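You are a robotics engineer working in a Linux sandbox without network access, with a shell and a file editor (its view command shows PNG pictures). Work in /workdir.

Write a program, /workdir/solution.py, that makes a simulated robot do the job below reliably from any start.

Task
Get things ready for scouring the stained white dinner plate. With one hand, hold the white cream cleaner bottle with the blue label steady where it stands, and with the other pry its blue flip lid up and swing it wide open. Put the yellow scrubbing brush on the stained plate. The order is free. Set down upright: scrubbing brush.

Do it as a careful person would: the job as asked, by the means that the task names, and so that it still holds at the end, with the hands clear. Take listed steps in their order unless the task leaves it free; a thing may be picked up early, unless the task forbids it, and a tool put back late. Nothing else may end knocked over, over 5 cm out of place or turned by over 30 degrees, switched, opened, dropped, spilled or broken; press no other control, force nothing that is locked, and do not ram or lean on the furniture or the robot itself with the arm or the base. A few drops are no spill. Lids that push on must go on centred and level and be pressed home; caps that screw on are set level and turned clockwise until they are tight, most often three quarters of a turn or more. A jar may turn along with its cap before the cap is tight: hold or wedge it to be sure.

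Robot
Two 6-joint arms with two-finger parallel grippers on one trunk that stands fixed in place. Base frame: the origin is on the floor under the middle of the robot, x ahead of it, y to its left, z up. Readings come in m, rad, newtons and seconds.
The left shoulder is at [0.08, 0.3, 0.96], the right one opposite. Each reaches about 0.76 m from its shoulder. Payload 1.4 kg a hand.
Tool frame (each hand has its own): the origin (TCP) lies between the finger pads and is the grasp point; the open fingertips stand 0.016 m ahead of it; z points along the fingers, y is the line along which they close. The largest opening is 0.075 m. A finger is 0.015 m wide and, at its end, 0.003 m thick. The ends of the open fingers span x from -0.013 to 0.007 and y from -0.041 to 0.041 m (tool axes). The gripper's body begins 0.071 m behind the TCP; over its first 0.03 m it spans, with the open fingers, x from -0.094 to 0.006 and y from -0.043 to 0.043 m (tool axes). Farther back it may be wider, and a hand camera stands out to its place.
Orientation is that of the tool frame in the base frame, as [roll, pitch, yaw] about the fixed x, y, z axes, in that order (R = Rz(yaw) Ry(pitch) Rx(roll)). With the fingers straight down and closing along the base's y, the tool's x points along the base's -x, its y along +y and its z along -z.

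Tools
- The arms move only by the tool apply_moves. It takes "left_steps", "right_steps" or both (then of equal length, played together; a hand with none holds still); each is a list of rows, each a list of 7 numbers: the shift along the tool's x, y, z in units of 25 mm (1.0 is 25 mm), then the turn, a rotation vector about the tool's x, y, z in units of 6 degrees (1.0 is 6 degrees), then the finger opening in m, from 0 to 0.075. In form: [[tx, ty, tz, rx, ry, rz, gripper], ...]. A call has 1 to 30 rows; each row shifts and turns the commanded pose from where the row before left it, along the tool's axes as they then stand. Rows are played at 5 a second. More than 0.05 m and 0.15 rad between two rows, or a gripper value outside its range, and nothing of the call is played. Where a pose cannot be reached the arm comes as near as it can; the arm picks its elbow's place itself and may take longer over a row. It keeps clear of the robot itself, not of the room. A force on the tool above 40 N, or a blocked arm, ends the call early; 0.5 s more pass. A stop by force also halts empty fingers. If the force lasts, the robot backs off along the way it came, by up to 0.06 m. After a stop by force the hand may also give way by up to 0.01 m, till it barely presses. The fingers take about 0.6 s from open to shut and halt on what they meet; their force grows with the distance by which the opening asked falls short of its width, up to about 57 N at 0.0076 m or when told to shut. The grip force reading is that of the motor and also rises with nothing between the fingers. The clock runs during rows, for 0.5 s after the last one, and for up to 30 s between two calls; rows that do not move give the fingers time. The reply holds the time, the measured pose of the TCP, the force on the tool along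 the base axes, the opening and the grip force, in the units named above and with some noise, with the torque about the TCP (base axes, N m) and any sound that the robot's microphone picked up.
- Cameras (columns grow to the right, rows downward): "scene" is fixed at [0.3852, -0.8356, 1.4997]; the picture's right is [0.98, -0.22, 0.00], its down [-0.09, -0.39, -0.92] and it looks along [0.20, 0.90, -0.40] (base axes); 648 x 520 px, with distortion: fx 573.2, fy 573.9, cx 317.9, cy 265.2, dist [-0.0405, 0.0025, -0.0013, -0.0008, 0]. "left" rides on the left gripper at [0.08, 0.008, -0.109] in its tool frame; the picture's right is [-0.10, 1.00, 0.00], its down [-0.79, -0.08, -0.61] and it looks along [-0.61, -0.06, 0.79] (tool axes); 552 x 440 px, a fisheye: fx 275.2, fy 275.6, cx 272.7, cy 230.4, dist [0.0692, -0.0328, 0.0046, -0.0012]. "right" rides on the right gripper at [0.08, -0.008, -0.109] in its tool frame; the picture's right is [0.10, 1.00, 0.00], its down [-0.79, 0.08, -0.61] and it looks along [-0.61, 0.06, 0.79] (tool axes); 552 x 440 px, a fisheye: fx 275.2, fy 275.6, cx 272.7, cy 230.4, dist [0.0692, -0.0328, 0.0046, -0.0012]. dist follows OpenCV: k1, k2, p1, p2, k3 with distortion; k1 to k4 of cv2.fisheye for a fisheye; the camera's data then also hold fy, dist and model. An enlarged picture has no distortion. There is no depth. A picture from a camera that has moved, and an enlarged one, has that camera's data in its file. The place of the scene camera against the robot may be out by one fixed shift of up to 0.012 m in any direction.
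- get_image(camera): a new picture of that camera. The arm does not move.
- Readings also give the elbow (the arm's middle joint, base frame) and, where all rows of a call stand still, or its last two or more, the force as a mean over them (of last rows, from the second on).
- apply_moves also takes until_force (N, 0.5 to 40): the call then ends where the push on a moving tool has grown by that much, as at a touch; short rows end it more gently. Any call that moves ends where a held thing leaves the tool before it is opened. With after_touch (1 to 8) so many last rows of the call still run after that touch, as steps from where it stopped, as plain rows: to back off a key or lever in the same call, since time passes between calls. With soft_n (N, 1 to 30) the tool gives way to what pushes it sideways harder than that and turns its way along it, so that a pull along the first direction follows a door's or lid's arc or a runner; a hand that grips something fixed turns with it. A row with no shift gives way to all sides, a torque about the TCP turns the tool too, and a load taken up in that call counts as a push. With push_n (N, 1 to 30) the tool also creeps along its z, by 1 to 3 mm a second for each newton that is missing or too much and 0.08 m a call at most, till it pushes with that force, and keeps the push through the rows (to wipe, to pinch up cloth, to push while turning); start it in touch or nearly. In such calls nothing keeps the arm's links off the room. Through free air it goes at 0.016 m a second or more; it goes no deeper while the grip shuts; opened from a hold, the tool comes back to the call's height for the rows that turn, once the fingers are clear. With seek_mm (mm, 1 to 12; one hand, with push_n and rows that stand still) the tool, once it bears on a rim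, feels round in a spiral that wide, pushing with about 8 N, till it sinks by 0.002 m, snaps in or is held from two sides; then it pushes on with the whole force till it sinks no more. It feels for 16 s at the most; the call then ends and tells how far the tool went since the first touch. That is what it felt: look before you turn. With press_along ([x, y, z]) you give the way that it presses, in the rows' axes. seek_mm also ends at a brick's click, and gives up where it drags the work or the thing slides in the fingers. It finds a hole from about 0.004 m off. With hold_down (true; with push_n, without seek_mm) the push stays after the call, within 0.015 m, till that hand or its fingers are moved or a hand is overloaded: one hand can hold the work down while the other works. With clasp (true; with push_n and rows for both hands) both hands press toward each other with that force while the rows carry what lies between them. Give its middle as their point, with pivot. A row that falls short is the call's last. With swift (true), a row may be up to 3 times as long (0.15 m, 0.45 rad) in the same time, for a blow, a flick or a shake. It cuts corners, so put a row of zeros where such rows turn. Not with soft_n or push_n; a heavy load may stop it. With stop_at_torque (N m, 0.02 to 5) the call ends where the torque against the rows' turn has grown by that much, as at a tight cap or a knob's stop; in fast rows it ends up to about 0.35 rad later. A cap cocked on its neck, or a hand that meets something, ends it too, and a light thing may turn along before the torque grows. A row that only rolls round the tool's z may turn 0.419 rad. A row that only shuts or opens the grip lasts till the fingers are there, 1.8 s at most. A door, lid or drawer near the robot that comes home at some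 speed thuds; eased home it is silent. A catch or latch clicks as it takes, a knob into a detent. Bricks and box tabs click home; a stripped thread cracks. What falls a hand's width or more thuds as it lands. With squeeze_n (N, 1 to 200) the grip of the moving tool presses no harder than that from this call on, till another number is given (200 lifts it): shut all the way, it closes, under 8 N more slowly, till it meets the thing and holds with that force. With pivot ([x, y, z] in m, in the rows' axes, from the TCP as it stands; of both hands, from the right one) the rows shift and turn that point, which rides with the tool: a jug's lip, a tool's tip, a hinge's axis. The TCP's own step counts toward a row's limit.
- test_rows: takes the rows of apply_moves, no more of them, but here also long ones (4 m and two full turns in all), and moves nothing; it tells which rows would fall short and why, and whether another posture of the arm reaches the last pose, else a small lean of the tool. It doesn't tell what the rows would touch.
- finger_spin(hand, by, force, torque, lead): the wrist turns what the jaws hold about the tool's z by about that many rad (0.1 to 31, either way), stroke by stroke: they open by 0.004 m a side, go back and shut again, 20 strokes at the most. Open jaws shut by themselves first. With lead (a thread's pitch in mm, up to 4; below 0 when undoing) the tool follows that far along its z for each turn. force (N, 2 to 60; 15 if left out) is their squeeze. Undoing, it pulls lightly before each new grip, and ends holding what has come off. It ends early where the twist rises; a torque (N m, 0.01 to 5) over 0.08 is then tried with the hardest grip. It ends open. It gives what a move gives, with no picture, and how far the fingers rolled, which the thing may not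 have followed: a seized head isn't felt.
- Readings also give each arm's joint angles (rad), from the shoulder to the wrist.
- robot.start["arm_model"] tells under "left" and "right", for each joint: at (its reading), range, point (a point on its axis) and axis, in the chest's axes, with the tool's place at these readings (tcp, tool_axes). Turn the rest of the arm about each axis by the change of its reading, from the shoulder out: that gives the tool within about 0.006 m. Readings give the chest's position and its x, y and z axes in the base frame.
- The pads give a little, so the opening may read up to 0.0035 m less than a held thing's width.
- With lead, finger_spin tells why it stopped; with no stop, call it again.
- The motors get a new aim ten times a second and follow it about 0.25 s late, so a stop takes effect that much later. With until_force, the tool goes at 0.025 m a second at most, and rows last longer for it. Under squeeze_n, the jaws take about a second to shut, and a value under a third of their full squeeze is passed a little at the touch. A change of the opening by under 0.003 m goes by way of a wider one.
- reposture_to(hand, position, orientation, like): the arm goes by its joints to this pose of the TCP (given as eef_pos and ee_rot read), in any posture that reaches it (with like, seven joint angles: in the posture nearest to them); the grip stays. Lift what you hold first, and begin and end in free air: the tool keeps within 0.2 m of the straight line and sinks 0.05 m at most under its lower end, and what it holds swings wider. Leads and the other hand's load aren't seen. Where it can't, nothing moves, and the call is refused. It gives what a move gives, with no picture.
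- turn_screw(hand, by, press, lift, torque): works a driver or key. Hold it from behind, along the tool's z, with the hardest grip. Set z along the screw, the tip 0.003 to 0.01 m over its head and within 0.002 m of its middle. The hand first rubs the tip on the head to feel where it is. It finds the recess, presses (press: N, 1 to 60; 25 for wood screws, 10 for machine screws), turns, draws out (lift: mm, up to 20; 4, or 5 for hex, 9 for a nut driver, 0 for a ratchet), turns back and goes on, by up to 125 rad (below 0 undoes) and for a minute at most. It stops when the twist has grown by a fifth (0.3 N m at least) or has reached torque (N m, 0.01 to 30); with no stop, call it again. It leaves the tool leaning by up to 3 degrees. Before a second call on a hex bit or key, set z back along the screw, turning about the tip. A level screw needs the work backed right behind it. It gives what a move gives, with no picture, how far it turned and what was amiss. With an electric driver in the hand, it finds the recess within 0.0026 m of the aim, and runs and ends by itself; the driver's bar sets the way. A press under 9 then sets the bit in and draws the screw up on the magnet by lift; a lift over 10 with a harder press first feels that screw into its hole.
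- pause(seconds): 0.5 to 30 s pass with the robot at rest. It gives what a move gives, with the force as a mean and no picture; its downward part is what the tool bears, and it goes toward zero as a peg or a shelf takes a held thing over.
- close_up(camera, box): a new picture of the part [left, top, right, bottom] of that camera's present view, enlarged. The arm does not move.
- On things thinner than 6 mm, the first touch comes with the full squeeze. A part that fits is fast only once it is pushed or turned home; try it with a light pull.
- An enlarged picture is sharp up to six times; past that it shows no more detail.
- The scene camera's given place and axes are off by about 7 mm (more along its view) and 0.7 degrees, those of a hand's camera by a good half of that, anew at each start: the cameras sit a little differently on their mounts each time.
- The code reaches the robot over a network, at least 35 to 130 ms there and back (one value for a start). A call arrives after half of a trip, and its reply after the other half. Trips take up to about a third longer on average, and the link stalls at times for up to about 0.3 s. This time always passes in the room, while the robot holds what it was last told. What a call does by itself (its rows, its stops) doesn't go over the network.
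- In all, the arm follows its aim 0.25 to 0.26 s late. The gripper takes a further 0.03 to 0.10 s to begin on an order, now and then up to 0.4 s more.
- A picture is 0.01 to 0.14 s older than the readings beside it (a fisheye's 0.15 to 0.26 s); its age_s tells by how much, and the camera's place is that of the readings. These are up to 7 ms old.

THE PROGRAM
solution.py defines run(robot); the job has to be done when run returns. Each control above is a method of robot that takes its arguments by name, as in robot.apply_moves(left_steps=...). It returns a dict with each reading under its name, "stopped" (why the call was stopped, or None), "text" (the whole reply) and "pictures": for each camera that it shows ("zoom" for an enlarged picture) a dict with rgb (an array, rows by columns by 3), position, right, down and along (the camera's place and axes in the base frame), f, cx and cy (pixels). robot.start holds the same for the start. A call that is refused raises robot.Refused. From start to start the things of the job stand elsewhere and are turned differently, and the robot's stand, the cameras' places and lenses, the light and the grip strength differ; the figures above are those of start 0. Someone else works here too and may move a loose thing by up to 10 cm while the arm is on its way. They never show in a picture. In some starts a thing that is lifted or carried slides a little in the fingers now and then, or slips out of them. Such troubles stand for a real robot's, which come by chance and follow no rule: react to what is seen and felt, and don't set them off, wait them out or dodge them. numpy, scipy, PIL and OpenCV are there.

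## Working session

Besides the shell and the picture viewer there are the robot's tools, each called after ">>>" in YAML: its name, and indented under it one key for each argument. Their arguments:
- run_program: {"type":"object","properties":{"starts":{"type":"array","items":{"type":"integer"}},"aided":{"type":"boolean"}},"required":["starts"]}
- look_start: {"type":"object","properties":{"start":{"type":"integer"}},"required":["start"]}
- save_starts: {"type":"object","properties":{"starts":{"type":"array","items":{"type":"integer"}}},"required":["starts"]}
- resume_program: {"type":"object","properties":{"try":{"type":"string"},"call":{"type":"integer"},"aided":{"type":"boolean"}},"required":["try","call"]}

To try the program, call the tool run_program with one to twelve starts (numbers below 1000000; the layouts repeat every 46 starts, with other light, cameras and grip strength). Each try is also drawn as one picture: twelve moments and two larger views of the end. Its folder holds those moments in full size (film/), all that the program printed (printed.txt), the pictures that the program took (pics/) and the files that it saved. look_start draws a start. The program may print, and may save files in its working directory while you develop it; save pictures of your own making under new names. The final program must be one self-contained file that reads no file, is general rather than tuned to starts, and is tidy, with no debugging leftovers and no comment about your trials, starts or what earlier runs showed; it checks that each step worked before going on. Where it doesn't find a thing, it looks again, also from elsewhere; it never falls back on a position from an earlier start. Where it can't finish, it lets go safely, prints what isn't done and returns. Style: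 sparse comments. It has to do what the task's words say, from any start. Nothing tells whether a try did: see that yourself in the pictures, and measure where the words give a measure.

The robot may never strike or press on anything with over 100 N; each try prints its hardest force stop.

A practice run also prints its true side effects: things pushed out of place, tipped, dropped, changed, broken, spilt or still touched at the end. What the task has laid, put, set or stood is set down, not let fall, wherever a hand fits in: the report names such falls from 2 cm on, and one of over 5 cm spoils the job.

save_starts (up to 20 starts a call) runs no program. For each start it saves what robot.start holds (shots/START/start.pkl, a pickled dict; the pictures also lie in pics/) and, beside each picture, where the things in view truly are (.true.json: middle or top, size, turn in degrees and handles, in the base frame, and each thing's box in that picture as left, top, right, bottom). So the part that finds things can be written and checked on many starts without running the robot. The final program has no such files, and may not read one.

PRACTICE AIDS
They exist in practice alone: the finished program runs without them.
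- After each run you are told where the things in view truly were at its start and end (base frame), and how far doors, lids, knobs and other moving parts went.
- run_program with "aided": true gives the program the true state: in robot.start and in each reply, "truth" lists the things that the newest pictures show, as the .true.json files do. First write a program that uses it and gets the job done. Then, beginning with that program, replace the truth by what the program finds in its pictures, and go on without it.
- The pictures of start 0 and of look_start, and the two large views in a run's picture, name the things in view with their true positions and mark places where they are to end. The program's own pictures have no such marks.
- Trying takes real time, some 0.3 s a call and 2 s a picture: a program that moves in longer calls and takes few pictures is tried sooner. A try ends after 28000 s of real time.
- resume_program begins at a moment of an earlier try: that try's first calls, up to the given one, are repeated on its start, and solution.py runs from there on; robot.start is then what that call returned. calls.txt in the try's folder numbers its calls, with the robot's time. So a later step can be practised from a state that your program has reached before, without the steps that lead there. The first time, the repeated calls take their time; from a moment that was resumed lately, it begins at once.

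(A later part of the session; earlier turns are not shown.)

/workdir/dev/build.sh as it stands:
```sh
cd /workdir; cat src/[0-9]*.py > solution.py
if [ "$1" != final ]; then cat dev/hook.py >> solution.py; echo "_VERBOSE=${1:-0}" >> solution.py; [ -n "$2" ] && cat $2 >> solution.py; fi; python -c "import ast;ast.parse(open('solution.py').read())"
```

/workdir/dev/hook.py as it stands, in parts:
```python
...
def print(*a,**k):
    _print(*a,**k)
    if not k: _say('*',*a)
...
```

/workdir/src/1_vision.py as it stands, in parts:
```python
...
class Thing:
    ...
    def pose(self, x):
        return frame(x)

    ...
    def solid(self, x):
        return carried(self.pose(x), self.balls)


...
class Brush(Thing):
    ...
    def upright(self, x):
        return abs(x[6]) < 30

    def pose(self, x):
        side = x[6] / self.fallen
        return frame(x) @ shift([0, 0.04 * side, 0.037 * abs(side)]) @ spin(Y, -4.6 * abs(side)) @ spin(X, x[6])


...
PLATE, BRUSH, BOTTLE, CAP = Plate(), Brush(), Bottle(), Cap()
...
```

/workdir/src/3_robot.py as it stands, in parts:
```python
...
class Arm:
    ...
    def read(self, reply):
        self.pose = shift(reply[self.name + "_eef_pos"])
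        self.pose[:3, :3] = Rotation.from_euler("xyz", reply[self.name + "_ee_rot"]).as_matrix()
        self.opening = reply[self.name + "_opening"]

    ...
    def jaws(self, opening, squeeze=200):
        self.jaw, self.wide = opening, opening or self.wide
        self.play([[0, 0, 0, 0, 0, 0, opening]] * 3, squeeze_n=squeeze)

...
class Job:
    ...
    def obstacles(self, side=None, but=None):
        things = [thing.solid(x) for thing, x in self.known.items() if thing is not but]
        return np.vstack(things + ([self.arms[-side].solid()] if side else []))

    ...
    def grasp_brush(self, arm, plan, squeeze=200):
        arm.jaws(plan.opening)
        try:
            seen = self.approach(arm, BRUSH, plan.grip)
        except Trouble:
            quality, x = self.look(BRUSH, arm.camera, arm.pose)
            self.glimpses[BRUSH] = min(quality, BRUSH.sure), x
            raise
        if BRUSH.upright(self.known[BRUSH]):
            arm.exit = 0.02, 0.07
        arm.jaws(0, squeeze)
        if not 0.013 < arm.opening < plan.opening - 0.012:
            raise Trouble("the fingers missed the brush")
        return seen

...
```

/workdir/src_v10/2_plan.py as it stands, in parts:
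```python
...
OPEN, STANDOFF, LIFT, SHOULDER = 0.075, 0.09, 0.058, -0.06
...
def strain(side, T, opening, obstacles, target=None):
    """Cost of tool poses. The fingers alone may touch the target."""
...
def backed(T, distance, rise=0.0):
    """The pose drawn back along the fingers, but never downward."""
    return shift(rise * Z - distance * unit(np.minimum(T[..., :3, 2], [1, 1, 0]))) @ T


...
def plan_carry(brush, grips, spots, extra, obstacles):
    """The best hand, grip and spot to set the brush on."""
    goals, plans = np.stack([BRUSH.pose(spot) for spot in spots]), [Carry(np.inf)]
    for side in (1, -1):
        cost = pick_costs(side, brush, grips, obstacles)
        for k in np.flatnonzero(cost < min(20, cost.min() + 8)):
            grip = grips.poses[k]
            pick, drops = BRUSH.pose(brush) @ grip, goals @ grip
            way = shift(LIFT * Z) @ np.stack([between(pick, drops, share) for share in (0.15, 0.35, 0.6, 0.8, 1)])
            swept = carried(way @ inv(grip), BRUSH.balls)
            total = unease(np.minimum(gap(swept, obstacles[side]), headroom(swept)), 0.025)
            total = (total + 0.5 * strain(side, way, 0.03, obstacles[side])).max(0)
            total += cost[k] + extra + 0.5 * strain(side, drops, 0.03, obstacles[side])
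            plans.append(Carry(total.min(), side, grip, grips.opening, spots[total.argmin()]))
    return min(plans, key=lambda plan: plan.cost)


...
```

```bash
cd /workdir; cp -r src src_v11; python - <<'E'
import sys;sys.path.insert(0,'dev');from ed import *
sub(P,"""            total += cost[k] + extra + 0.5 * strain(side, drops, 0.03, obstacles[side])
""","""            total += cost[k] + extra + 0.5 * strain(side, drops, 0.03, obstacles[side])
            if not BRUSH.upright(brush):  # the hand has to back out of the loop
                total += 0.5 * strain(side, backed(drops, STANDOFF, 0.02), grips.opening, obstacles[side])
""")
sub(R,"""        arm.jaws(0, squeeze)
        if not 0.013""","""        arm.jaws(0, squeeze)
        arm.wide = max(arm.wide, 0.052)  # opened less, the finger in the loop would drag the brush along
        if not 0.013""")
E
ls shots | head -60 | tr '\n' ' '; ls shots/$(ls shots | head -1) shots/$(ls shots | head -1)/pics; ls dev/*.py | tr '\n' ' '; nproc
```

```text
0 1 10 11 12 13 14 15 16 17 18 19 2 20 21 22 23 24 25 26 27 28 29 3 30 31 32 33 34 35 36 37 38 39 4 40 41 42 43 44 45 5 6 7 8 9 shots/0:
pics
start.pkl

shots/0/pics:
000_left.json
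000_left.png
000_left.true.json
000_right.json
000_right.png
000_right.true.json
000_scene.json
000_scene.png
000_scene.true.json
dev/base.py dev/botfit.py dev/brushfit.py dev/capdim.py dev/data.py dev/e50.py dev/e51.py dev/ed.py dev/exp.py dev/far_hook.py dev/final_v10.py dev/final_v5.py dev/final_v6.py dev/final_v8.py dev/finger_hook.py dev/hook.py dev/kin.py dev/lay.py dev/lay_hook.py dev/lean_hook.py dev/lidlog.py dev/mont.py dev/pry_hook.py dev/reach.py dev/refit.py dev/roll_hook.py dev/showlog.py dev/sum.py dev/summ.py dev/t1.py dev/t10.py dev/t11.py dev/t1183.py dev/t12.py dev/t13.py dev/t14.py dev/t15.py dev/t16.py dev/t17.py dev/t18.py dev/t19.py dev/t2.py dev/t20.py dev/t21.py dev/t22.py dev/t23.py dev/t24.py dev/t25.py dev/t26.py dev/t26b.py dev/t27.py dev/t28.py dev/t29.py dev/t3.py dev/t30.py dev/t31.py dev/t32.py dev/t33.py dev/t34.py dev/t35.py dev/t36.py dev/t37.py dev/t38.py dev/t39.py dev/t4.py dev/t40.py dev/t5.py dev/t50.py dev/t51.py dev/t52.py dev/t53.py dev/t6.py dev/t60.py dev/t61.py dev/t62.py dev/t7.py dev/t70.py dev/t71.py dev/t72.py dev/t73.py dev/t74.py dev/t75.py dev/t76.py dev/t77.py dev/t78.py dev/t79.py dev/t8.py dev/t80.py dev/t9.py dev/t90.py dev/t91.py dev/t92.py dev/t93.py dev/t94.py dev/t95.py dev/util.py dev/v.py dev/v2.py dev/vis.py dev/x_hook.py 2
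```

```bash
cd /workdir; cat > dev/t96.py <<'E'
import json,sys,numpy as np
def load(d):
    ns={};exec(''.join(open('%s/%s'%(d,f)).read() for f in ('1_vision.py','2_plan.py','3_robot.py')),ns);return ns
A,B=load('src_v11'),load('src')
part=int(sys.argv[1]);rng=np.random.default_rng(part)
for s in range(part,46,2):
    T={}
    for c in('scene','left','right'):
        j=json.load(open('shots/%d/pics/000_%s.true.json'%(s,c)))
        for t in (j if isinstance(j,list) else j.get('things',j.get('truth'))): T[t['name']]=t
    try: b,p,r=T['cream cleaner'],T['dinner plate'],T['scrubbing brush']
    except KeyError: print(s,'missing');continue
    bottle=np.array([*b['centre'][:2],1.106,0,0,b['yaw'],0]);plate=np.array([*p['centre'][:2],.9,0,0,0]);origin=np.array([*r['centre'][:2],.9,0,0,r['yaw'],0])
    for k in range(2):
        for _ in range(50):
            u=rng.uniform(0,0.7);x=origin.copy();x[:2]+=u*(plate-origin[:6])[:2]+rng.normal(size=2)*0.03;x[5]=rng.uniform(0,360);x[6]=rng.choice([-1,1])*105.5
            if A['gap'](A['BRUSH'].solid(x),np.vstack([A['PLATE'].solid(plate),A['BOTTLE'].solid(bottle)]))>-0.005 and x[0]>.46: break
        else: continue
        out=[]
        for N in(A,B):
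            rest={sd:N['limbs'](sd,N['posture'](sd,N['shift']([0.27,0.3*sd,1.15])@N['tool'](-25*sd,48))[0],0.075) for sd in(1,-1)}
            obs={sd:np.vstack([N['PLATE'].solid(plate),N['BOTTLE'].solid(bottle),rest[-sd]]) for sd in(1,-1)}
            pl=N['plan_righting'](x,origin,obs)
            if pl.side:
                D=N['backed'](N['BRUSH'].pose(pl.spot)@pl.grip,0.09,0.02);q,reach=N['posture'](pl.side,D)
                out.append('%5.1f %s g%4.0f lim%4.0f'%(pl.cost,'H' if pl.opening<.05 else 'B',1000*N['gap'](N['limbs'](pl.side,q,0.052),obs[pl.side]),np.minimum(q-N['LOWEST'],N['HIGHEST']-q).min()))
            else: out.append('none')
        print(s,(x[:2]*1000).round(),' | '.join(out),flush=True)
E
(OMP_NUM_THREADS=1 timeout 280 python dev/t96.py 0 > dev/o0.txt 2>&1 &  OMP_NUM_THREADS=1 timeout 280 python dev/t96.py 1 > dev/o1.txt 2>&1; wait); cat dev/o0.txt dev/o1.txt
```

```text
0 [ 524. -115.]   8.5 H g 152 lim   9 |   8.7 H g 152 lim   9
0 [ 481. -158.]   6.8 H g 170 lim  12 |   6.8 H g 170 lim  12
2 [ 553. -151.]   6.5 H g 166 lim   8 |   6.5 H g 228 lim  18
2 [ 615. -100.]   7.1 H g 142 lim   8 |   7.1 H g 203 lim  20
4 [593. -77.]   7.4 H g 119 lim  19 |   7.4 H g 119 lim  19
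4 [ 567. -112.]   6.6 H g 156 lim  20 |   6.6 H g 156 lim  20
6 [517.   2.]   7.2 H g 161 lim  16 |   7.2 H g 161 lim  16
6 [523.  29.]   6.8 H g 117 lim  18 |   6.8 H g 117 lim  18
8 [462. -92.]   7.1 H g 231 lim   4 |   7.2 H g 167 lim  15
8 [ 467. -121.]   7.1 H g 112 lim  16 |   7.1 H g 112 lim  16
10 [ 605. -195.]   7.0 H g 218 lim  16 |   7.0 H g 218 lim  16
10 [ 631. -168.]  20.6 B g 182 lim  54 |  20.6 B g 182 lim  54
12 [ 599. -159.]   6.9 H g 176 lim  12 |   6.9 H g 212 lim  15
12 [ 521. -158.]   7.6 H g  70 lim  23 |   7.6 H g  70 lim  23
14 [ 518. -109.]   7.1 H g  94 lim  21 |   7.1 H g  94 lim  21
14 [ 583. -145.]   6.8 H g 192 lim  16 |   6.8 H g 192 lim  16
16 [ 571. -115.] 149.4 B g -26 lim  65 | 187.1 B g -26 lim  65
16 [ 570. -103.]   7.2 H g  84 lim  14 |   7.2 H g  84 lim  14
18 [488. 103.]  16.2 B g 124 lim  15 |  16.2 B g 124 lim  15
18 [572.  59.]   7.7 H g 115 lim  25 |   7.7 H g 115 lim  25
20 [581. -75.]   8.3 H g 140 lim  16 |   8.3 H g 140 lim  16
20 [ 621. -112.]   7.1 H g 156 lim  21 |   7.1 H g 156 lim  21
22 [590. -69.]   8.2 H g  -2 lim  20 |   8.5 H g  40 lim  17
22 [ 570. -118.]  14.8 B g 220 lim  42 |  14.8 B g 220 lim  42
24 [662. -77.]  17.8 B g  82 lim  59 |  17.8 B g  82 lim  59
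24 [582. -74.]   7.2 H g 109 lim  24 |   7.2 H g 109 lim  24
26 [ 559. -159.]   6.7 H g 203 lim  20 |   6.7 H g 203 lim  20
26 [ 577. -162.]   7.2 H g 148 lim  14 |   7.2 H g 207 lim  17
28 [ 600. -128.]   7.4 H g  85 lim  22 |   7.4 H g  85 lim  22
28 [ 562. -133.]   7.0 H g 189 lim  20 |   7.0 H g 189 lim  20
30 [499. -90.]   6.7 H g 175 lim  10 |   6.7 H g 135 lim  14
30 [ 530. -145.]   7.1 H g 146 lim   5 |   7.3 H g 155 lim  13
32 [ 515. -319.]   6.8 H g 222 lim   7 |   6.9 H g 224 lim  13
32 [ 522. -250.]   7.2 H g 201 lim  10 |   7.2 H g 191 lim  13
34 [ 570. -209.]   7.0 H g 179 lim  10 |   7.0 H g 144 lim  14
34 [ 598. -231.]  17.7 B g 193 lim  36 |  17.7 B g 193 lim  36
36 [584. -12.]   8.0 H g 181 lim  20 |   8.0 H g 181 lim  20
36 [494. -54.]   7.1 H g  39 lim  23 |   7.1 H g  39 lim  23
38 [516.  63.]  10.5 H g 147 lim  17 |  10.5 H g 147 lim  17
38 [574.  12.]  18.4 B g 209 lim  64 |  18.4 B g 209 lim  64
40 [630.  65.]  15.9 B g 172 lim  68 |  15.9 B g 172 lim  68
40 [587.  73.]   6.8 H g  77 lim  13 |   6.8 H g 195 lim  17
42 [ 500. -394.]   7.1 H g 187 lim  12 |   7.1 H g 175 lim  15
42 [ 539. -408.]   7.1 H g 146 lim  13 |   7.1 H g 153 lim  16
44 [ 584. -244.]   6.8 H g 164 lim  11 |   6.8 H g 200 lim  14
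44 [ 587. -271.]  14.7 B g 171 lim  53 |  14.7 B g 171 lim  53
1 [ 622. -114.]   7.5 H g  46 lim  21 |   7.5 H g  46 lim  21
1 [568. -77.]   8.1 H g 116 lim  15 |   8.1 H g 116 lim  15
3 [ 513. -115.]  16.1 B g  80 lim  49 |  16.1 B g  80 lim  49
3 [ 467. -120.]   7.3 H g 143 lim   9 |   7.4 H g 124 lim  12
5 [580. -96.]   6.8 H g 226 lim  12 |   6.8 H g 191 lim  18
5 [ 578. -118.]   7.2 H g 205 lim  13 |   7.2 H g 176 lim  20
7 [547. -33.]   7.1 H g 157 lim  28 |   7.1 H g 157 lim  28
7 [613. -60.]  18.9 B g 187 lim  64 |  18.9 B g 187 lim  64
9 [ 508. -168.]  16.2 B g 134 lim  62 |  16.2 B g 134 lim  62
9 [ 512. -166.]  15.8 B g 173 lim  -5 |  15.8 B g 215 lim  23
11 [513.  17.]  15.9 B g 120 lim  61 |  15.9 B g 120 lim  61
11 [557. 109.]   6.8 H g  99 lim  23 |   6.8 H g  99 lim  23
13 [578.   7.]  26.2 B g 153 lim  39 |  26.2 B g 153 lim  39
13 [553.  -2.]   6.7 H g  89 lim  13 |   6.8 H g  89 lim  13
15 [ 540. -223.]   8.0 H g 163 lim   9 |   8.1 H g 100 lim  13
15 [ 554. -233.]  15.5 B g 128 lim   6 |  15.6 B g 161 lim  38
17 [ 582. -164.]   8.6 H g 133 lim  17 |   8.6 H g 133 lim  17
17 [ 577. -146.]   6.8 H g 143 lim  14 |   6.9 H g 143 lim  14
19 [550. -68.]  17.0 B g 169 lim  29 |  17.0 B g 169 lim  29
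19 [574. -78.]   6.7 H g -30 lim  20 |   6.9 H g  94 lim  15
21 [ 563. -198.]   6.6 H g 147 lim  10 |   6.6 H g 209 lim  15
21 [ 584. -164.]   6.8 H g 226 lim  13 |   6.8 H g 213 lim  20
23 [542.  -8.]   7.1 H g  62 lim  16 |   7.1 H g  62 lim  16
23 [565. -11.]   7.3 H g  15 lim  23 |   7.4 H g  91 lim  15
25 [ 608. -117.]   7.9 H g 230 lim  14 |   7.9 H g 174 lim  16
25 [573. -61.]   7.2 H g 208 lim  14 |   7.2 H g 173 lim  19
27 [553. -54.]  16.8 B g 203 lim  48 |  16.8 B g 203 lim  48
27 [624. -38.]   7.2 H g 155 lim  25 |   7.2 H g 155 lim  25
29 [ 467. -218.]   9.8 H g 153 lim  10 |   9.8 H g 146 lim  16
29 [ 462. -186.]   7.5 H g  43 lim  26 |   7.5 H g  43 lim  26
31 [560. -90.]   7.7 H g 144 lim   4 |   7.7 H g  75 lim  14
31 [560. -45.]   6.6 H g 172 lim  16 |   6.6 H g 172 lim  16
33 [ 553. -141.]   6.6 H g 158 lim  15 |   6.6 H g 158 lim  15
33 [ 509. -123.]   6.7 H g 170 lim   8 |   6.8 H g 175 lim  15
35 [ 559. -230.]  15.0 B g 187 lim  45 |  15.0 B g 187 lim  45
35 [ 476. -255.]   7.1 H g 199 lim  15 |   7.1 H g 199 lim  15
37 [ 587. -351.]   6.8 H g 208 lim  14 |   6.8 H g 208 lim  14
37 [ 589. -271.]   8.6 H g 147 lim   9 |   8.8 H g 147 lim   9
39 [ 565. -125.]   7.3 H g  39 lim   4 |   7.5 H g  63 lim  15
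39 [ 572. -119.]  17.2 B g 117 lim  44 |  17.2 B g 117 lim  44
41 [ 588. -177.]   7.3 H g 168 lim  16 |   7.3 H g 168 lim  16
41 [ 577. -240.]  18.0 B g 213 lim  32 |  18.0 B g 213 lim  32
43 [ 559. -250.]  15.0 B g 184 lim  32 |  15.0 B g 184 lim  32
43 [ 541. -251.]   7.1 H g 172 lim  13 |   7.1 H g 172 lim  13
45 [ 571. -274.]   6.7 H g 239 lim  17 |   6.7 H g 239 lim  17
45 [ 563. -203.]   6.6 H g 154 lim  18 |   6.6 H g 154 lim  18
```

```bash
cd /workdir; bash dev/build.sh final; cp solution.py dev/final_v12.py; cp -r src src_v12; awk 'length>120' solution.py; wc -l solution.py; grep -n "#" solution.py | grep -v -- "-----" ; python -m pyflakes solution.py 2>/dev/null; sed -n 1,40p solution.py
```

```text
1292 solution.py
271:    least, likely, sure = 0.3, 0.45, 0.62  # qualities of a fit: to follow it, to accept it, to look no further
307:    fallen, propped, leaning = 105.5, 80, 25  # its roll: handle on the counter, on the plate's rim, in the air
445:        dark = cv2.morphologyEx(dark, cv2.MORPH_OPEN, np.ones((3, 3), np.uint8))  # drops thin lines in the background
592:Grips = namedtuple("Grips", "poses costs opening")  # tool poses in the brush's frame
631:            if not BRUSH.upright(brush):  # the hand has to back out of the loop
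710:    cost += (np.minimum(tilt + 6, 0) / 12) ** 2  # from far below, the bottle's shoulder hides the lid
808:        self.aim, self.bias = self.pose, np.eye(4)  # the commanded pose is bias @ aim
820:                for arm in self.pair.values():  # a stop leaves both hands aimed at where they are
902:        for tilt in (0, -20, -10):  # the median over three backgrounds
971:                if agrees and thing is BRUSH and camera is not self.scene:  # a hand's camera misjudges far places
980:        if thing is BRUSH and (norm(x[3:5]) > 6 or self.off_centre(x) < 0.06):  # wholly or partly on the plate
1078:        arm.wide = max(arm.wide, 0.052)  # opened less, the finger in the loop would drag the brush along
1172:        if short or norm(place - bottle) > 0.025:  # less may be the fixed camera's error, so the hand tries first
1177:        holder.press(4 if grip[2, 3] > SHOULDER else 2)  # held by its shoulder, only its foot keeps it from tipping
1228:                onward = (frame(x) @ CAP.swing(before + turn))[:3, 2]  # the lead takes up the arm's play
"""Sets the scrubbing brush on the stained plate, then holds the cream cleaner and opens its flip lid."""
import copy
from collections import Counter, namedtuple
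from itertools import product

import cv2
import numpy as np
from numpy.linalg import inv, norm
from scipy.ndimage import gaussian_filter1d, map_coordinates
from scipy.spatial.distance import cdist
from scipy.spatial.transform import Rotation

X, Y, Z = np.eye(3)
COUNTER = 0.90


def unit(v):
    return v / (norm(v, axis=-1, keepdims=True) + 1e-12)


def wrap(degrees):
    return (degrees + 180) % 360 - 180


def azimuth(v):
    return np.degrees(np.arctan2(v[1], v[0]))


def shift(offset):
    T = np.tile(np.eye(4), np.shape(offset)[:-1] + (1, 1))
    T[..., :3, 3] = offset
    return T


def spin(axis, degrees):
    T = np.tile(np.eye(4), np.shape(degrees) + (1, 1))
    turns = np.multiply.outer(np.radians(np.ravel(degrees)), axis)
    T[..., :3, :3] = Rotation.from_rotvec(turns).as_matrix().reshape(np.shape(degrees) + (3, 3))
    return T
```

>>> run_program:
  starts: [1474,1475,1476,1477,1478,1479,1480,1481,1482,1483,1484,1485]

```text
start 1474: the program ran to its end; ended at 397 s after 266 calls; force stops 0; side effects: none; picture: runs/090_start1474/film.png
truly, at the start (base frame, m): cream cleaner middle [0.592, 0.163, 1.003], turned 71.0 degrees; cream cleaner flip lid middle [0.592, 0.163, 1.11], turned to -0.0 degrees (shut 0.0, open 150.0); scrubbing brush middle [0.549, -0.143, 0.942], turned -46.0 degrees; dinner plate middle [0.823, -0.181, 0.912], turned -78.0 degrees; dishwasher start button middle [0.495, -0.21, 0.771], slid to -0.0 (shut 0.0, open 0.002); dishwasher power button middle [0.495, 0.13, 0.771], slid to -0.0 (shut 0.0, open 0.002); dishwasher program dial middle [0.486, 0.07, 0.777], turned to 0.0 degrees (shut 0.0, open 240.0); middle cupboard drawer middle [0.706, -0.536, 0.771], slid to 0.0 (shut 0.0, open 0.473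)
truly, at the end (base frame, m): cream cleaner middle [0.591, 0.163, 1.003], turned 71.0 degrees; cream cleaner flip lid middle [0.554, 0.176, 1.114], turned to 150.0 degrees (shut 0.0, open 150.0); scrubbing brush middle [0.824, -0.176, 0.948], turned 10.0 degrees; dinner plate middle [0.823, -0.181, 0.912], turned -78.0 degrees
truly, parts that move: cream cleaner flip lid turns from 0 (shut) to 150 (open) degrees: -0 at the start, -0 to 150 on the way, 150 at the end; dishwasher start button slides from 0 (shut) to 2 (open) mm: -0 at the start, -0 to -0 on the way, -0 at the end; dishwasher power button slides from 0 (shut) to 2 (open) mm: -0 at the start, -0 to -0 on the way, -0 at the end; dishwasher program dial turns from 0 (shut) to 240 (open) degrees: 0 at the start, 0 to 0 on the way, 0 at the end; middle cupboard drawer slides from 0 (shut) to 473 (open) mm: 0 at the start, 0 to 0 on the way, 0 at the end
the right hand was stopped: stopped in row 1 (right hand): the held thing left the tool; the commanded pose is now the measured one

start 1475: the program ran to its end; ended at 379 s after 256 calls; force stops 0; side effects: none; picture: runs/090_start1475/film.png
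truly, at the start (base frame, m): cream cleaner middle [0.498, 0.051, 1.003], turned 23.0 degrees; cream cleaner flip lid middle [0.498, 0.051, 1.11], turned to -0.0 degrees (shut 0.0, open 150.0); scrubbing brush middle [0.434, -0.127, 0.942], turned -58.0 degrees; dinner plate middle [0.72, -0.077, 0.912], turned -90.0 degrees; dishwasher power button middle [0.345, 0.18, 0.771], slid to -0.0 (shut 0.0, open 0.002); dishwasher program dial middle [0.336, 0.12, 0.777], turned to 0.0 degrees (shut 0.0, open 240.0); dishwasher start button middle [0.345, -0.16, 0.771], slid to -0.0 (shut 0.0, open 0.002); middle cupboard drawer middle [0.556, -0.486, 0.771], slid to 0.0 (shut 0.0, open 0.473); teaspoon middle [0.6, -0.65, 0.907], turned -90.0 degrees
truly, at the end (base frame, m): cream cleaner middle [0.501, 0.053, 1.003], turned 22.0 degrees; cream cleaner flip lid middle [0.486, 0.089, 1.114], turned to 150.0 degrees (shut 0.0, open 150.0); scrubbing brush middle [0.721, -0.081, 0.948], turned 19.0 degrees; dinner plate middle [0.72, -0.077, 0.912], turned -90.0 degrees; dishwasher start button middle [0.345, -0.16, 0.771], slid to -0.0 (shut 0.0, open 0.002); dishwasher power button middle [0.345, 0.18, 0.771], slid to -0.0 (shut 0.0, open 0.002); dishwasher program dial middle [0.336, 0.12, 0.777], turned to 0.0 degrees (shut 0.0, open 240.0)
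truly, parts that move: cream cleaner flip lid turns from 0 (shut) to 150 (open) degrees: -0 at the start, -0 to 150 on the way, 150 at the end; dishwasher power button slides from 0 (shut) to 2 (open) mm: -0 at the start, -0 to -0 on the way, -0 at the end; dishwasher program dial turns from 0 (shut) to 240 (open) degrees: 0 at the start, 0 to 0 on the way, 0 at the end; dishwasher start button slides from 0 (shut) to 2 (open) mm: -0 at the start, -0 to -0 on the way, -0 at the end; middle cupboard drawer slides from 0 (shut) to 473 (open) mm: 0 at the start, 0 to 0 on the way, 0 at the end

start 1476: the program ran to its end; ended at 500 s after 344 calls; force stops 0; side effects: none; picture: runs/090_start1476/film.png
truly, at the start (base frame, m): cream cleaner middle [0.602, 0.1, 1.003], turned 18.0 degrees; cream cleaner flip lid middle [0.602, 0.1, 1.11], turned to -0.0 degrees (shut 0.0, open 150.0); scrubbing brush middle [0.507, -0.074, 0.942], turned 43.0 degrees; dinner plate middle [0.77, -0.271, 0.912], turned -90.0 degrees; dishwasher start button middle [0.395, -0.31, 0.771], slid to -0.0 (shut 0.0, open 0.002); dishwasher power button middle [0.395, 0.03, 0.771], slid to -0.0 (shut 0.0, open 0.002); dishwasher program dial middle [0.386, -0.03, 0.777], turned to 0.0 degrees (shut 0.0, open 240.0); dishwasher tablet middle [0.629, 0.603, 0.903], turned -126.0 degrees; washing-up liquid bottle middle [0.754, 0.444, 0.966], turned -135.0 degrees; striped dishcloth middle [0.714, 0.534, 0.922], its own corners [[0.71, 0.453, 0.913], [0.708, 0.455, 0.91], [0.713, 0.452, 0.924], [0.712, 0.452, 0.918]], 27% lying open; checked tea towel middle [0.749, 0.504, 0.903], its own corners [[0.77, 0.353, 0.899], [0.769, 0.355, 0.896], [0.771, 0.35, 0.926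], [0.771, 0.348, 0.921]], 27% lying open; bottle cap middle [0.756, 0.444, 1.019], turned -135.0 degrees; pull nozzle middle [0.756, 0.444, 1.037], slid to -0.0 (shut 0.0, open 0.004); dishwasher tablet middle [0.655, 0.654, 0.904], turned -126.0 degrees; scouring sponge middle [0.792, 0.5, 0.922]; sink plug middle [0.792, 0.5, 0.948], turned -133.0 degrees
truly, at the end (base frame, m): cream cleaner middle [0.599, 0.109, 1.003], turned 21.0 degrees; cream cleaner flip lid middle [0.585, 0.146, 1.114], turned to 150.0 degrees (shut 0.0, open 150.0); scrubbing brush middle [0.773, -0.273, 0.948], turned 3.0 degrees; dinner plate middle [0.771, -0.271, 0.912], turned -90.0 degrees; dishwasher start button middle [0.395, -0.31, 0.771], slid to -0.0 (shut 0.0, open 0.002)
truly, parts that move: cream cleaner flip lid turns from 0 (shut) to 150 (open) degrees: -0 at the start, -0 to 150 on the way, 150 at the end; dishwasher start button slides from 0 (shut) to 2 (open) mm: -0 at the start, -0 to -0 on the way, -0 at the end; dishwasher power button slides from 0 (shut) to 2 (open) mm: -0 at the start, -0 to -0 on the way, -0 at the end; dishwasher program dial turns from 0 (shut) to 240 (open) degrees: 0 at the start, 0 to 0 on the way, 0 at the end; pull nozzle slides from 0 (shut) to 4 (open) mm: -0 at the start, -0 to -0 on the way, -0 at the end; plug ring turns from 0 (shut) to 100 (open) degrees: -0 at the start, -0 to -0 on the way, -0 at the end

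start 1477: the program ran to its end; ended at 304 s after 203 calls; force stops 0; side effects: none; picture: runs/090_start1477/film.png
truly, at the start (base frame, m): cream cleaner middle [0.522, 0.207, 1.003], turned 86.0 degrees; cream cleaner flip lid middle [0.522, 0.207, 1.11], turned to -0.0 degrees (shut 0.0, open 150.0); scrubbing brush middle [0.514, -0.081, 0.942], turned -138.0 degrees; dinner plate middle [0.82, -0.194, 0.912], turned -90.0 degrees; dishwasher power button middle [0.445, 0.28, 0.771], slid to -0.0 (shut 0.0, open 0.002); dishwasher program dial middle [0.436, 0.22, 0.777], turned to 0.0 degrees (shut 0.0, open 240.0); dishwasher start button middle [0.445, -0.06, 0.771], slid to -0.0 (shut 0.0, open 0.002); middle cupboard drawer middle [0.656, -0.386, 0.771], slid to 0.0 (shut 0.0, open 0.473)
truly, at the end (base frame, m): cream cleaner middle [0.52, 0.206, 1.003], turned 87.0 degrees; cream cleaner flip lid middle [0.48, 0.208, 1.114], turned to 150.0 degrees (shut 0.0, open 150.0); scrubbing brush middle [0.824, -0.194, 0.948], turned -174.0 degrees; dinner plate middle [0.821, -0.194, 0.912], turned -90.0 degrees; dishwasher program dial middle [0.436, 0.22, 0.777], turned to 0.0 degrees (shut 0.0, open 240.0)
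truly, parts that move: cream cleaner flip lid turns from 0 (shut) to 150 (open) degrees: -0 at the start, -0 to 150 on the way, 150 at the end; dishwasher power button slides from 0 (shut) to 2 (open) mm: -0 at the start, -0 to -0 on the way, -0 at the end; dishwasher program dial turns from 0 (shut) to 240 (open) degrees: 0 at the start, 0 to 0 on the way, 0 at the end; dishwasher start button slides from 0 (shut) to 2 (open) mm: -0 at the start, -0 to -0 on the way, -0 at the end; middle cupboard drawer slides from 0 (shut) to 473 (open) mm: 0 at the start, 0 to 0 on the way, 0 at the end

start 1478: the program ran to its end; ended at 310 s after 207 calls; force stops 0; side effects: none; picture: runs/090_start1478/film.png
truly, at the start (base frame, m): cream cleaner middle [0.564, 0.151, 1.003], turned 169.0 degrees; cream cleaner flip lid middle [0.564, 0.151, 1.11], turned to -0.0 degrees (shut 0.0, open 150.0); scrubbing brush middle [0.467, 0.016, 0.942], turned -153.0 degrees; dinner plate middle [0.72, -0.085, 0.912], turned -90.0 degrees; dishwasher program dial middle [0.336, 0.32, 0.777], turned to 0.0 degrees (shut 0.0, open 240.0); dishwasher power button middle [0.345, 0.38, 0.771], slid to -0.0 (shut 0.0, open 0.002); dishwasher start button middle [0.345, 0.04, 0.771], slid to -0.0 (shut 0.0, open 0.002); teaspoon middle [0.6, -0.45, 0.907], turned -90.0 degrees; mug middle [0.6, -0.668, 0.947], turned -90.0 degrees
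truly, at the end (base frame, m): cream cleaner middle [0.565, 0.147, 1.003], turned 164.0 degrees; cream cleaner flip lid middle [0.553, 0.11, 1.114], turned to 148.6 degrees (shut 0.0, open 150.0); scrubbing brush middle [0.716, -0.085, 0.948], turned -164.0 degrees; dinner plate middle [0.72, -0.085, 0.912], turned -90.0 degrees; dishwasher program dial middle [0.336, 0.32, 0.777], turned to 0.0 degrees (shut 0.0, open 240.0)
truly, parts that move: cream cleaner flip lid turns from 0 (shut) to 150 (open) degrees: -0 at the start, -0 to 148.6 on the way, 148.6 at the end; dishwasher program dial turns from 0 (shut) to 240 (open) degrees: 0 at the start, 0 to 0 on the way, 0 at the end; dishwasher power button slides from 0 (shut) to 2 (open) mm: -0 at the start, -0 to -0 on the way, -0 at the end; dishwasher start button slides from 0 (shut) to 2 (open) mm: -0 at the start, -0 to -0 on the way, -0 at the end

start 1479: the program ran to its end; ended at 517 s after 355 calls; force stops 0; side effects: none; picture: runs/090_start1479/film.png
truly, at the start (base frame, m): cream cleaner middle [0.62, 0.137, 1.003], turned -43.0 degrees; cream cleaner flip lid middle [0.62, 0.137, 1.11], turned to -0.0 degrees (shut 0.0, open 150.0); scrubbing brush middle [0.565, -0.057, 0.942], turned -62.0 degrees; dinner plate middle [0.805, -0.113, 0.912], turned -2.0 degrees; dishwasher power button middle [0.445, 0.23, 0.771], slid to -0.0 (shut 0.0, open 0.002); dishwasher program dial middle [0.436, 0.17, 0.777], turned to 0.0 degrees (shut 0.0, open 240.0); dishwasher start button middle [0.445, -0.11, 0.771], slid to -0.0 (shut 0.0, open 0.002); middle cupboard drawer middle [0.656, -0.436, 0.771], slid to 0.0 (shut 0.0, open 0.473)
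truly, at the end (base frame, m): cream cleaner middle [0.62, 0.138, 1.003], turned -45.0 degrees; cream cleaner flip lid middle [0.647, 0.166, 1.115], turned to 145.8 degrees (shut 0.0, open 150.0); scrubbing brush middle [0.807, -0.112, 0.948], turned 13.0 degrees; dinner plate middle [0.805, -0.113, 0.912], turned -2.0 degrees; dishwasher program dial middle [0.436, 0.17, 0.777], turned to 0.0 degrees (shut 0.0, open 240.0)
truly, parts that move: cream cleaner flip lid turns from 0 (shut) to 150 (open) degrees: -0 at the start, -0 to 145.8 on the way, 145.8 at the end; dishwasher power button slides from 0 (shut) to 2 (open) mm: -0 at the start, -0 to -0 on the way, -0 at the end; dishwasher program dial turns from 0 (shut) to 240 (open) degrees: 0 at the start, 0 to 0 on the way, 0 at the end; dishwasher start button slides from 0 (shut) to 2 (open) mm: -0 at the start, -0 to -0 on the way, -0 at the end; middle cupboard drawer slides from 0 (shut) to 473 (open) mm: 0 at the start, 0 to 0 on the way, 0 at the end
the brush has been moved

start 1480: the program ran to its end; ended at 385 s after 261 calls; force stops 0; side effects: none; picture: runs/090_start1480/film.png
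truly, at the start (base frame, m): cream cleaner middle [0.564, 0.148, 1.003], turned -55.0 degrees; cream cleaner flip lid middle [0.564, 0.148, 1.11], turned to -0.0 degrees (shut 0.0, open 150.0); scrubbing brush middle [0.387, -0.137, 0.942], turned -96.0 degrees; dinner plate middle [0.669, -0.16, 0.912], turned 86.0 degrees; dishwasher power button middle [0.345, 0.28, 0.771], slid to -0.0 (shut 0.0, open 0.002); dishwasher program dial middle [0.336, 0.22, 0.777], turned to 0.0 degrees (shut 0.0, open 240.0); teaspoon middle [0.6, -0.55, 0.907], turned -90.0 degrees; middle cupboard drawer middle [0.556, -0.386, 0.771], slid to 0.0 (shut 0.0, open 0.473); dishwasher start button middle [0.345, -0.06, 0.771], slid to -0.0 (shut 0.0, open 0.002)
truly, at the end (base frame, m): cream cleaner middle [0.567, 0.147, 1.003], turned -55.0 degrees; cream cleaner flip lid middle [0.6, 0.169, 1.115], turned to 146.4 degrees (shut 0.0, open 150.0); scrubbing brush middle [0.672, -0.158, 0.948], turned -164.0 degrees; dinner plate middle [0.669, -0.16, 0.912], turned 86.0 degrees; dishwasher power button middle [0.345, 0.28, 0.771], slid to -0.0 (shut 0.0, open 0.002); dishwasher program dial middle [0.336, 0.22, 0.777], turned to 0.0 degrees (shut 0.0, open 240.0)
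truly, parts that move: cream cleaner flip lid turns from 0 (shut) to 150 (open) degrees: -0 at the start, -0 to 147.1 on the way, 146.4 at the end; dishwasher power button slides from 0 (shut) to 2 (open) mm: -0 at the start, -0 to -0 on the way, -0 at the end; dishwasher program dial turns from 0 (shut) to 240 (open) degrees: 0 at the start, 0 to 0 on the way, 0 at the end; middle cupboard drawer slides from 0 (shut) to 473 (open) mm: 0 at the start, 0 to 0 on the way, 0 at the end; dishwasher start button slides from 0 (shut) to 2 (open) mm: -0 at the start, -0 to -0 on the way, -0 at the end
the right hand was stopped: stopped in row 7 (right hand): the held thing left the tool; the commanded pose is now the measured one

start 1481: the program ran to its end; ended at 255 s after 185 calls; force stops 0; side effects: none; picture: runs/090_start1481/film.png
truly, at the start (base frame, m): cream cleaner middle [0.517, 0.169, 1.003], turned -75.0 degrees; cream cleaner flip lid middle [0.517, 0.169, 1.11], turned to -0.0 degrees (shut 0.0, open 150.0); scrubbing brush middle [0.402, -0.146, 0.942], turned 75.0 degrees; dinner plate middle [0.685, -0.246, 0.912], turned -103.0 degrees; dishwasher power button middle [0.345, 0.08, 0.771], slid to -0.0 (shut 0.0, open 0.002); dishwasher start button middle [0.345, -0.26, 0.771], slid to -0.0 (shut 0.0, open 0.002); dishwasher program dial middle [0.336, 0.02, 0.777], turned to 0.0 degrees (shut 0.0, open 240.0); middle cupboard drawer middle [0.556, -0.586, 0.771], slid to 0.0 (shut 0.0, open 0.473); bottle cap middle [0.706, 0.494, 1.019], turned -135.0 degrees; pull nozzle middle [0.706, 0.494, 1.037], slid to -0.0 (shut 0.0, open 0.004); washing-up liquid bottle middle [0.704, 0.494, 0.966], turned -135.0 degrees
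truly, at the end (base frame, m): cream cleaner middle [0.516, 0.17, 1.003], turned -77.0 degrees; cream cleaner flip lid middle [0.554, 0.179, 1.115], turned to 144.6 degrees (shut 0.0, open 150.0); scrubbing brush middle [0.687, -0.248, 0.948], turned 6.0 degrees; dinner plate middle [0.685, -0.246, 0.912], turned -102.0 degrees; dishwasher start button middle [0.345, -0.26, 0.771], slid to -0.0 (shut 0.0, open 0.002); dishwasher power button middle [0.345, 0.08, 0.771], slid to -0.0 (shut 0.0, open 0.002)
truly, parts that move: cream cleaner flip lid turns from 0 (shut) to 150 (open) degrees: -0 at the start, -0 to 144.6 on the way, 144.6 at the end; dishwasher power button slides from 0 (shut) to 2 (open) mm: -0 at the start, -0 to -0 on the way, -0 at the end; dishwasher start button slides from 0 (shut) to 2 (open) mm: -0 at the start, -0 to -0 on the way, -0 at the end; dishwasher program dial turns from 0 (shut) to 240 (open) degrees: 0 at the start, 0 to 0 on the way, 0 at the end; middle cupboard drawer slides from 0 (shut) to 473 (open) mm: 0 at the start, 0 to 0 on the way, 0 at the end; pull nozzle slides from 0 (shut) to 4 (open) mm: -0 at the start, -0 to -0 on the way, -0 at the end

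start 1482: the program ran to its end; ended at 424 s after 284 calls; force stops 0; side effects: none; picture: runs/090_start1482/film.png
truly, at the start (base frame, m): cream cleaner middle [0.602, 0.135, 1.003], turned 11.0 degrees; cream cleaner flip lid middle [0.602, 0.135, 1.11], turned to -0.0 degrees (shut 0.0, open 150.0); scrubbing brush middle [0.629, -0.169, 0.942], turned 87.0 degrees; dinner plate middle [0.82, -0.183, 0.912], turned -90.0 degrees; dishwasher start button middle [0.445, -0.26, 0.771], slid to -0.0 (shut 0.0, open 0.002); dishwasher power button middle [0.445, 0.08, 0.771], slid to -0.0 (shut 0.0, open 0.002); dishwasher program dial middle [0.436, 0.02, 0.777], turned to 0.0 degrees (shut 0.0, open 240.0)
truly, at the end (base frame, m): cream cleaner middle [0.601, 0.133, 1.003], turned 10.0 degrees; cream cleaner flip lid middle [0.594, 0.172, 1.114], turned to 150.0 degrees (shut 0.0, open 150.0); scrubbing brush middle [0.823, -0.185, 0.948], turned 9.0 degrees; dinner plate middle [0.82, -0.183, 0.912], turned -90.0 degrees; dishwasher start button middle [0.445, -0.26, 0.771], slid to -0.0 (shut 0.0, open 0.002)
truly, parts that move: cream cleaner flip lid turns from 0 (shut) to 150 (open) degrees: -0 at the start, -0 to 150 on the way, 150 at the end; dishwasher start button slides from 0 (shut) to 2 (open) mm: -0 at the start, -0 to -0 on the way, -0 at the end; dishwasher power button slides from 0 (shut) to 2 (open) mm: -0 at the start, -0 to -0 on the way, -0 at the end; dishwasher program dial turns from 0 (shut) to 240 (open) degrees: 0 at the start, 0 to 0 on the way, 0 at the end; middle cupboard drawer slides from 0 (shut) to 473 (open) mm: 0 at the start, 0 to 0 on the way, 0 at the end; pull nozzle slides from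 0 (shut) to 4 (open) mm: -0 at the start, -0 to -0 on the way, -0 at the end
the brush has been moved
the right hand was stopped: stopped in row 1 (right hand): the held thing left the tool; the commanded pose is now the measured one

start 1483: the program ran to its end; ended at 295 s after 211 calls; force stops 0; side effects: none; picture: runs/090_start1483/film.png
truly, at the start (base frame, m): cream cleaner middle [0.43, 0.216, 1.003], turned 111.0 degrees; cream cleaner flip lid middle [0.43, 0.216, 1.11], turned to -0.0 degrees (shut 0.0, open 150.0); scrubbing brush middle [0.47, 0.047, 0.942], turned -178.0 degrees; dinner plate middle [0.74, -0.008, 0.912], turned -6.0 degrees; dishwasher power button middle [0.395, 0.23, 0.771], slid to -0.0 (shut 0.0, open 0.002); dishwasher start button middle [0.395, -0.11, 0.771], slid to -0.0 (shut 0.0, open 0.002); dishwasher program dial middle [0.386, 0.17, 0.777], turned to 0.0 degrees (shut 0.0, open 240.0); middle cupboard drawer middle [0.606, -0.436, 0.771], slid to 0.0 (shut 0.0, open 0.473)
truly, at the end (base frame, m): cream cleaner middle [0.43, 0.215, 1.003], turned 111.0 degrees; cream cleaner flip lid middle [0.393, 0.201, 1.114], turned to 150.0 degrees (shut 0.0, open 150.0); scrubbing brush middle [0.737, -0.008, 0.948], turned -156.0 degrees; dinner plate middle [0.74, -0.008, 0.912], turned -6.0 degrees; dishwasher program dial middle [0.386, 0.17, 0.777], turned to 0.0 degrees (shut 0.0, open 240.0); dishwasher start button middle [0.395, -0.11, 0.771], slid to -0.0 (shut 0.0, open 0.002)
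truly, parts that move: cream cleaner flip lid turns from 0 (shut) to 150 (open) degrees: -0 at the start, -0 to 150 on the way, 150 at the end; dishwasher power button slides from 0 (shut) to 2 (open) mm: -0 at the start, -0 to -0 on the way, -0 at the end; dishwasher start button slides from 0 (shut) to 2 (open) mm: -0 at the start, -0 to -0 on the way, -0 at the end; dishwasher program dial turns from 0 (shut) to 240 (open) degrees: 0 at the start, 0 to 0 on the way, 0 at the end; middle cupboard drawer slides from 0 (shut) to 473 (open) mm: 0 at the start, 0 to 0 on the way, 0 at the end
the brush has been moved

start 1484: the program ran to its end; ended at 386 s after 262 calls; force stops 0; side effects: none; picture: runs/090_start1484/film.png
truly, at the start (base frame, m): cream cleaner middle [0.609, 0.203, 1.003], turned 84.0 degrees; cream cleaner flip lid middle [0.609, 0.203, 1.11], turned to -0.0 degrees (shut 0.0, open 150.0); scrubbing brush middle [0.512, -0.13, 0.942], turned -144.0 degrees; dinner plate middle [0.82, -0.201, 0.912], turned -90.0 degrees; dishwasher start button middle [0.445, -0.26, 0.771], slid to -0.0 (shut 0.0, open 0.002); dishwasher power button middle [0.445, 0.08, 0.771], slid to -0.0 (shut 0.0, open 0.002); dishwasher program dial middle [0.436, 0.02, 0.777], turned to 0.0 degrees (shut 0.0, open 240.0)
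truly, at the end (base frame, m): cream cleaner middle [0.611, 0.205, 1.003], turned 72.0 degrees; cream cleaner flip lid middle [0.573, 0.217, 1.114], turned to 149.7 degrees (shut 0.0, open 150.0); scrubbing brush middle [0.819, -0.202, 0.948], turned 176.0 degrees; dinner plate middle [0.82, -0.201, 0.912], turned -90.0 degrees; dishwasher start button middle [0.445, -0.26, 0.771], slid to -0.0 (shut 0.0, open 0.002)
truly, parts that move: cream cleaner flip lid turns from 0 (shut) to 150 (open) degrees: -0 at the start, -0 to 149.7 on the way, 149.7 at the end; dishwasher start button slides from 0 (shut) to 2 (open) mm: -0 at the start, -0 to -0 on the way, -0 at the end; dishwasher power button slides from 0 (shut) to 2 (open) mm: -0 at the start, -0 to -0 on the way, -0 at the end; dishwasher program dial turns from 0 (shut) to 240 (open) degrees: 0 at the start, 0 to 0 on the way, 0 at the end; pull nozzle slides from 0 (shut) to 4 (open) mm: -0 at the start, -0 to -0 on the way, -0 at the end; plug ring turns from 0 (shut) to 100 (open) degrees: -0 at the start, -0 to -0 on the way, -0 at the end

start 1485: the program ran to its end; ended at 280 s after 190 calls; force stops 0; side effects: none; picture: runs/090_start1485/film.png
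truly, at the start (base frame, m): cream cleaner middle [0.5, 0.199, 1.003], turned -76.0 degrees; cream cleaner flip lid middle [0.5, 0.199, 1.11], turned to -0.0 degrees (shut 0.0, open 150.0); scrubbing brush middle [0.525, 0.039, 0.942], turned -24.0 degrees; dinner plate middle [0.77, -0.006, 0.912], turned -90.0 degrees; dishwasher power button middle [0.395, 0.28, 0.771], slid to -0.0 (shut 0.0, open 0.002); dishwasher program dial middle [0.386, 0.22, 0.777], turned to 0.0 degrees (shut 0.0, open 240.0); dishwasher start button middle [0.395, -0.06, 0.771], slid to -0.0 (shut 0.0, open 0.002); middle cupboard drawer middle [0.606, -0.386, 0.771], slid to 0.0 (shut 0.0, open 0.473); teaspoon middle [0.65, -0.55, 0.907], turned -90.0 degrees
truly, at the end (base frame, m): cream cleaner middle [0.5, 0.199, 1.003], turned -76.0 degrees; cream cleaner flip lid middle [0.538, 0.208, 1.114], turned to 149.7 degrees (shut 0.0, open 150.0); scrubbing brush middle [0.77, -0.009, 0.948], turned 11.0 degrees; dinner plate middle [0.77, -0.006, 0.912], turned -90.0 degrees; dishwasher program dial middle [0.386, 0.22, 0.777], turned to 0.0 degrees (shut 0.0, open 240.0)
truly, parts that move: cream cleaner flip lid turns from 0 (shut) to 150 (open) degrees: -0 at the start, -0 to 149.7 on the way, 149.7 at the end; dishwasher power button slides from 0 (shut) to 2 (open) mm: -0 at the start, -0 to -0 on the way, -0 at the end; dishwasher program dial turns from 0 (shut) to 240 (open) degrees: 0 at the start, 0 to 0 on the way, 0 at the end; dishwasher start button slides from 0 (shut) to 2 (open) mm: -0 at the start, -0 to -0 on the way, -0 at the end; middle cupboard drawer slides from 0 (shut) to 473 (open) mm: 0 at the start, 0 to 0 on the way, 0 at the end
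```

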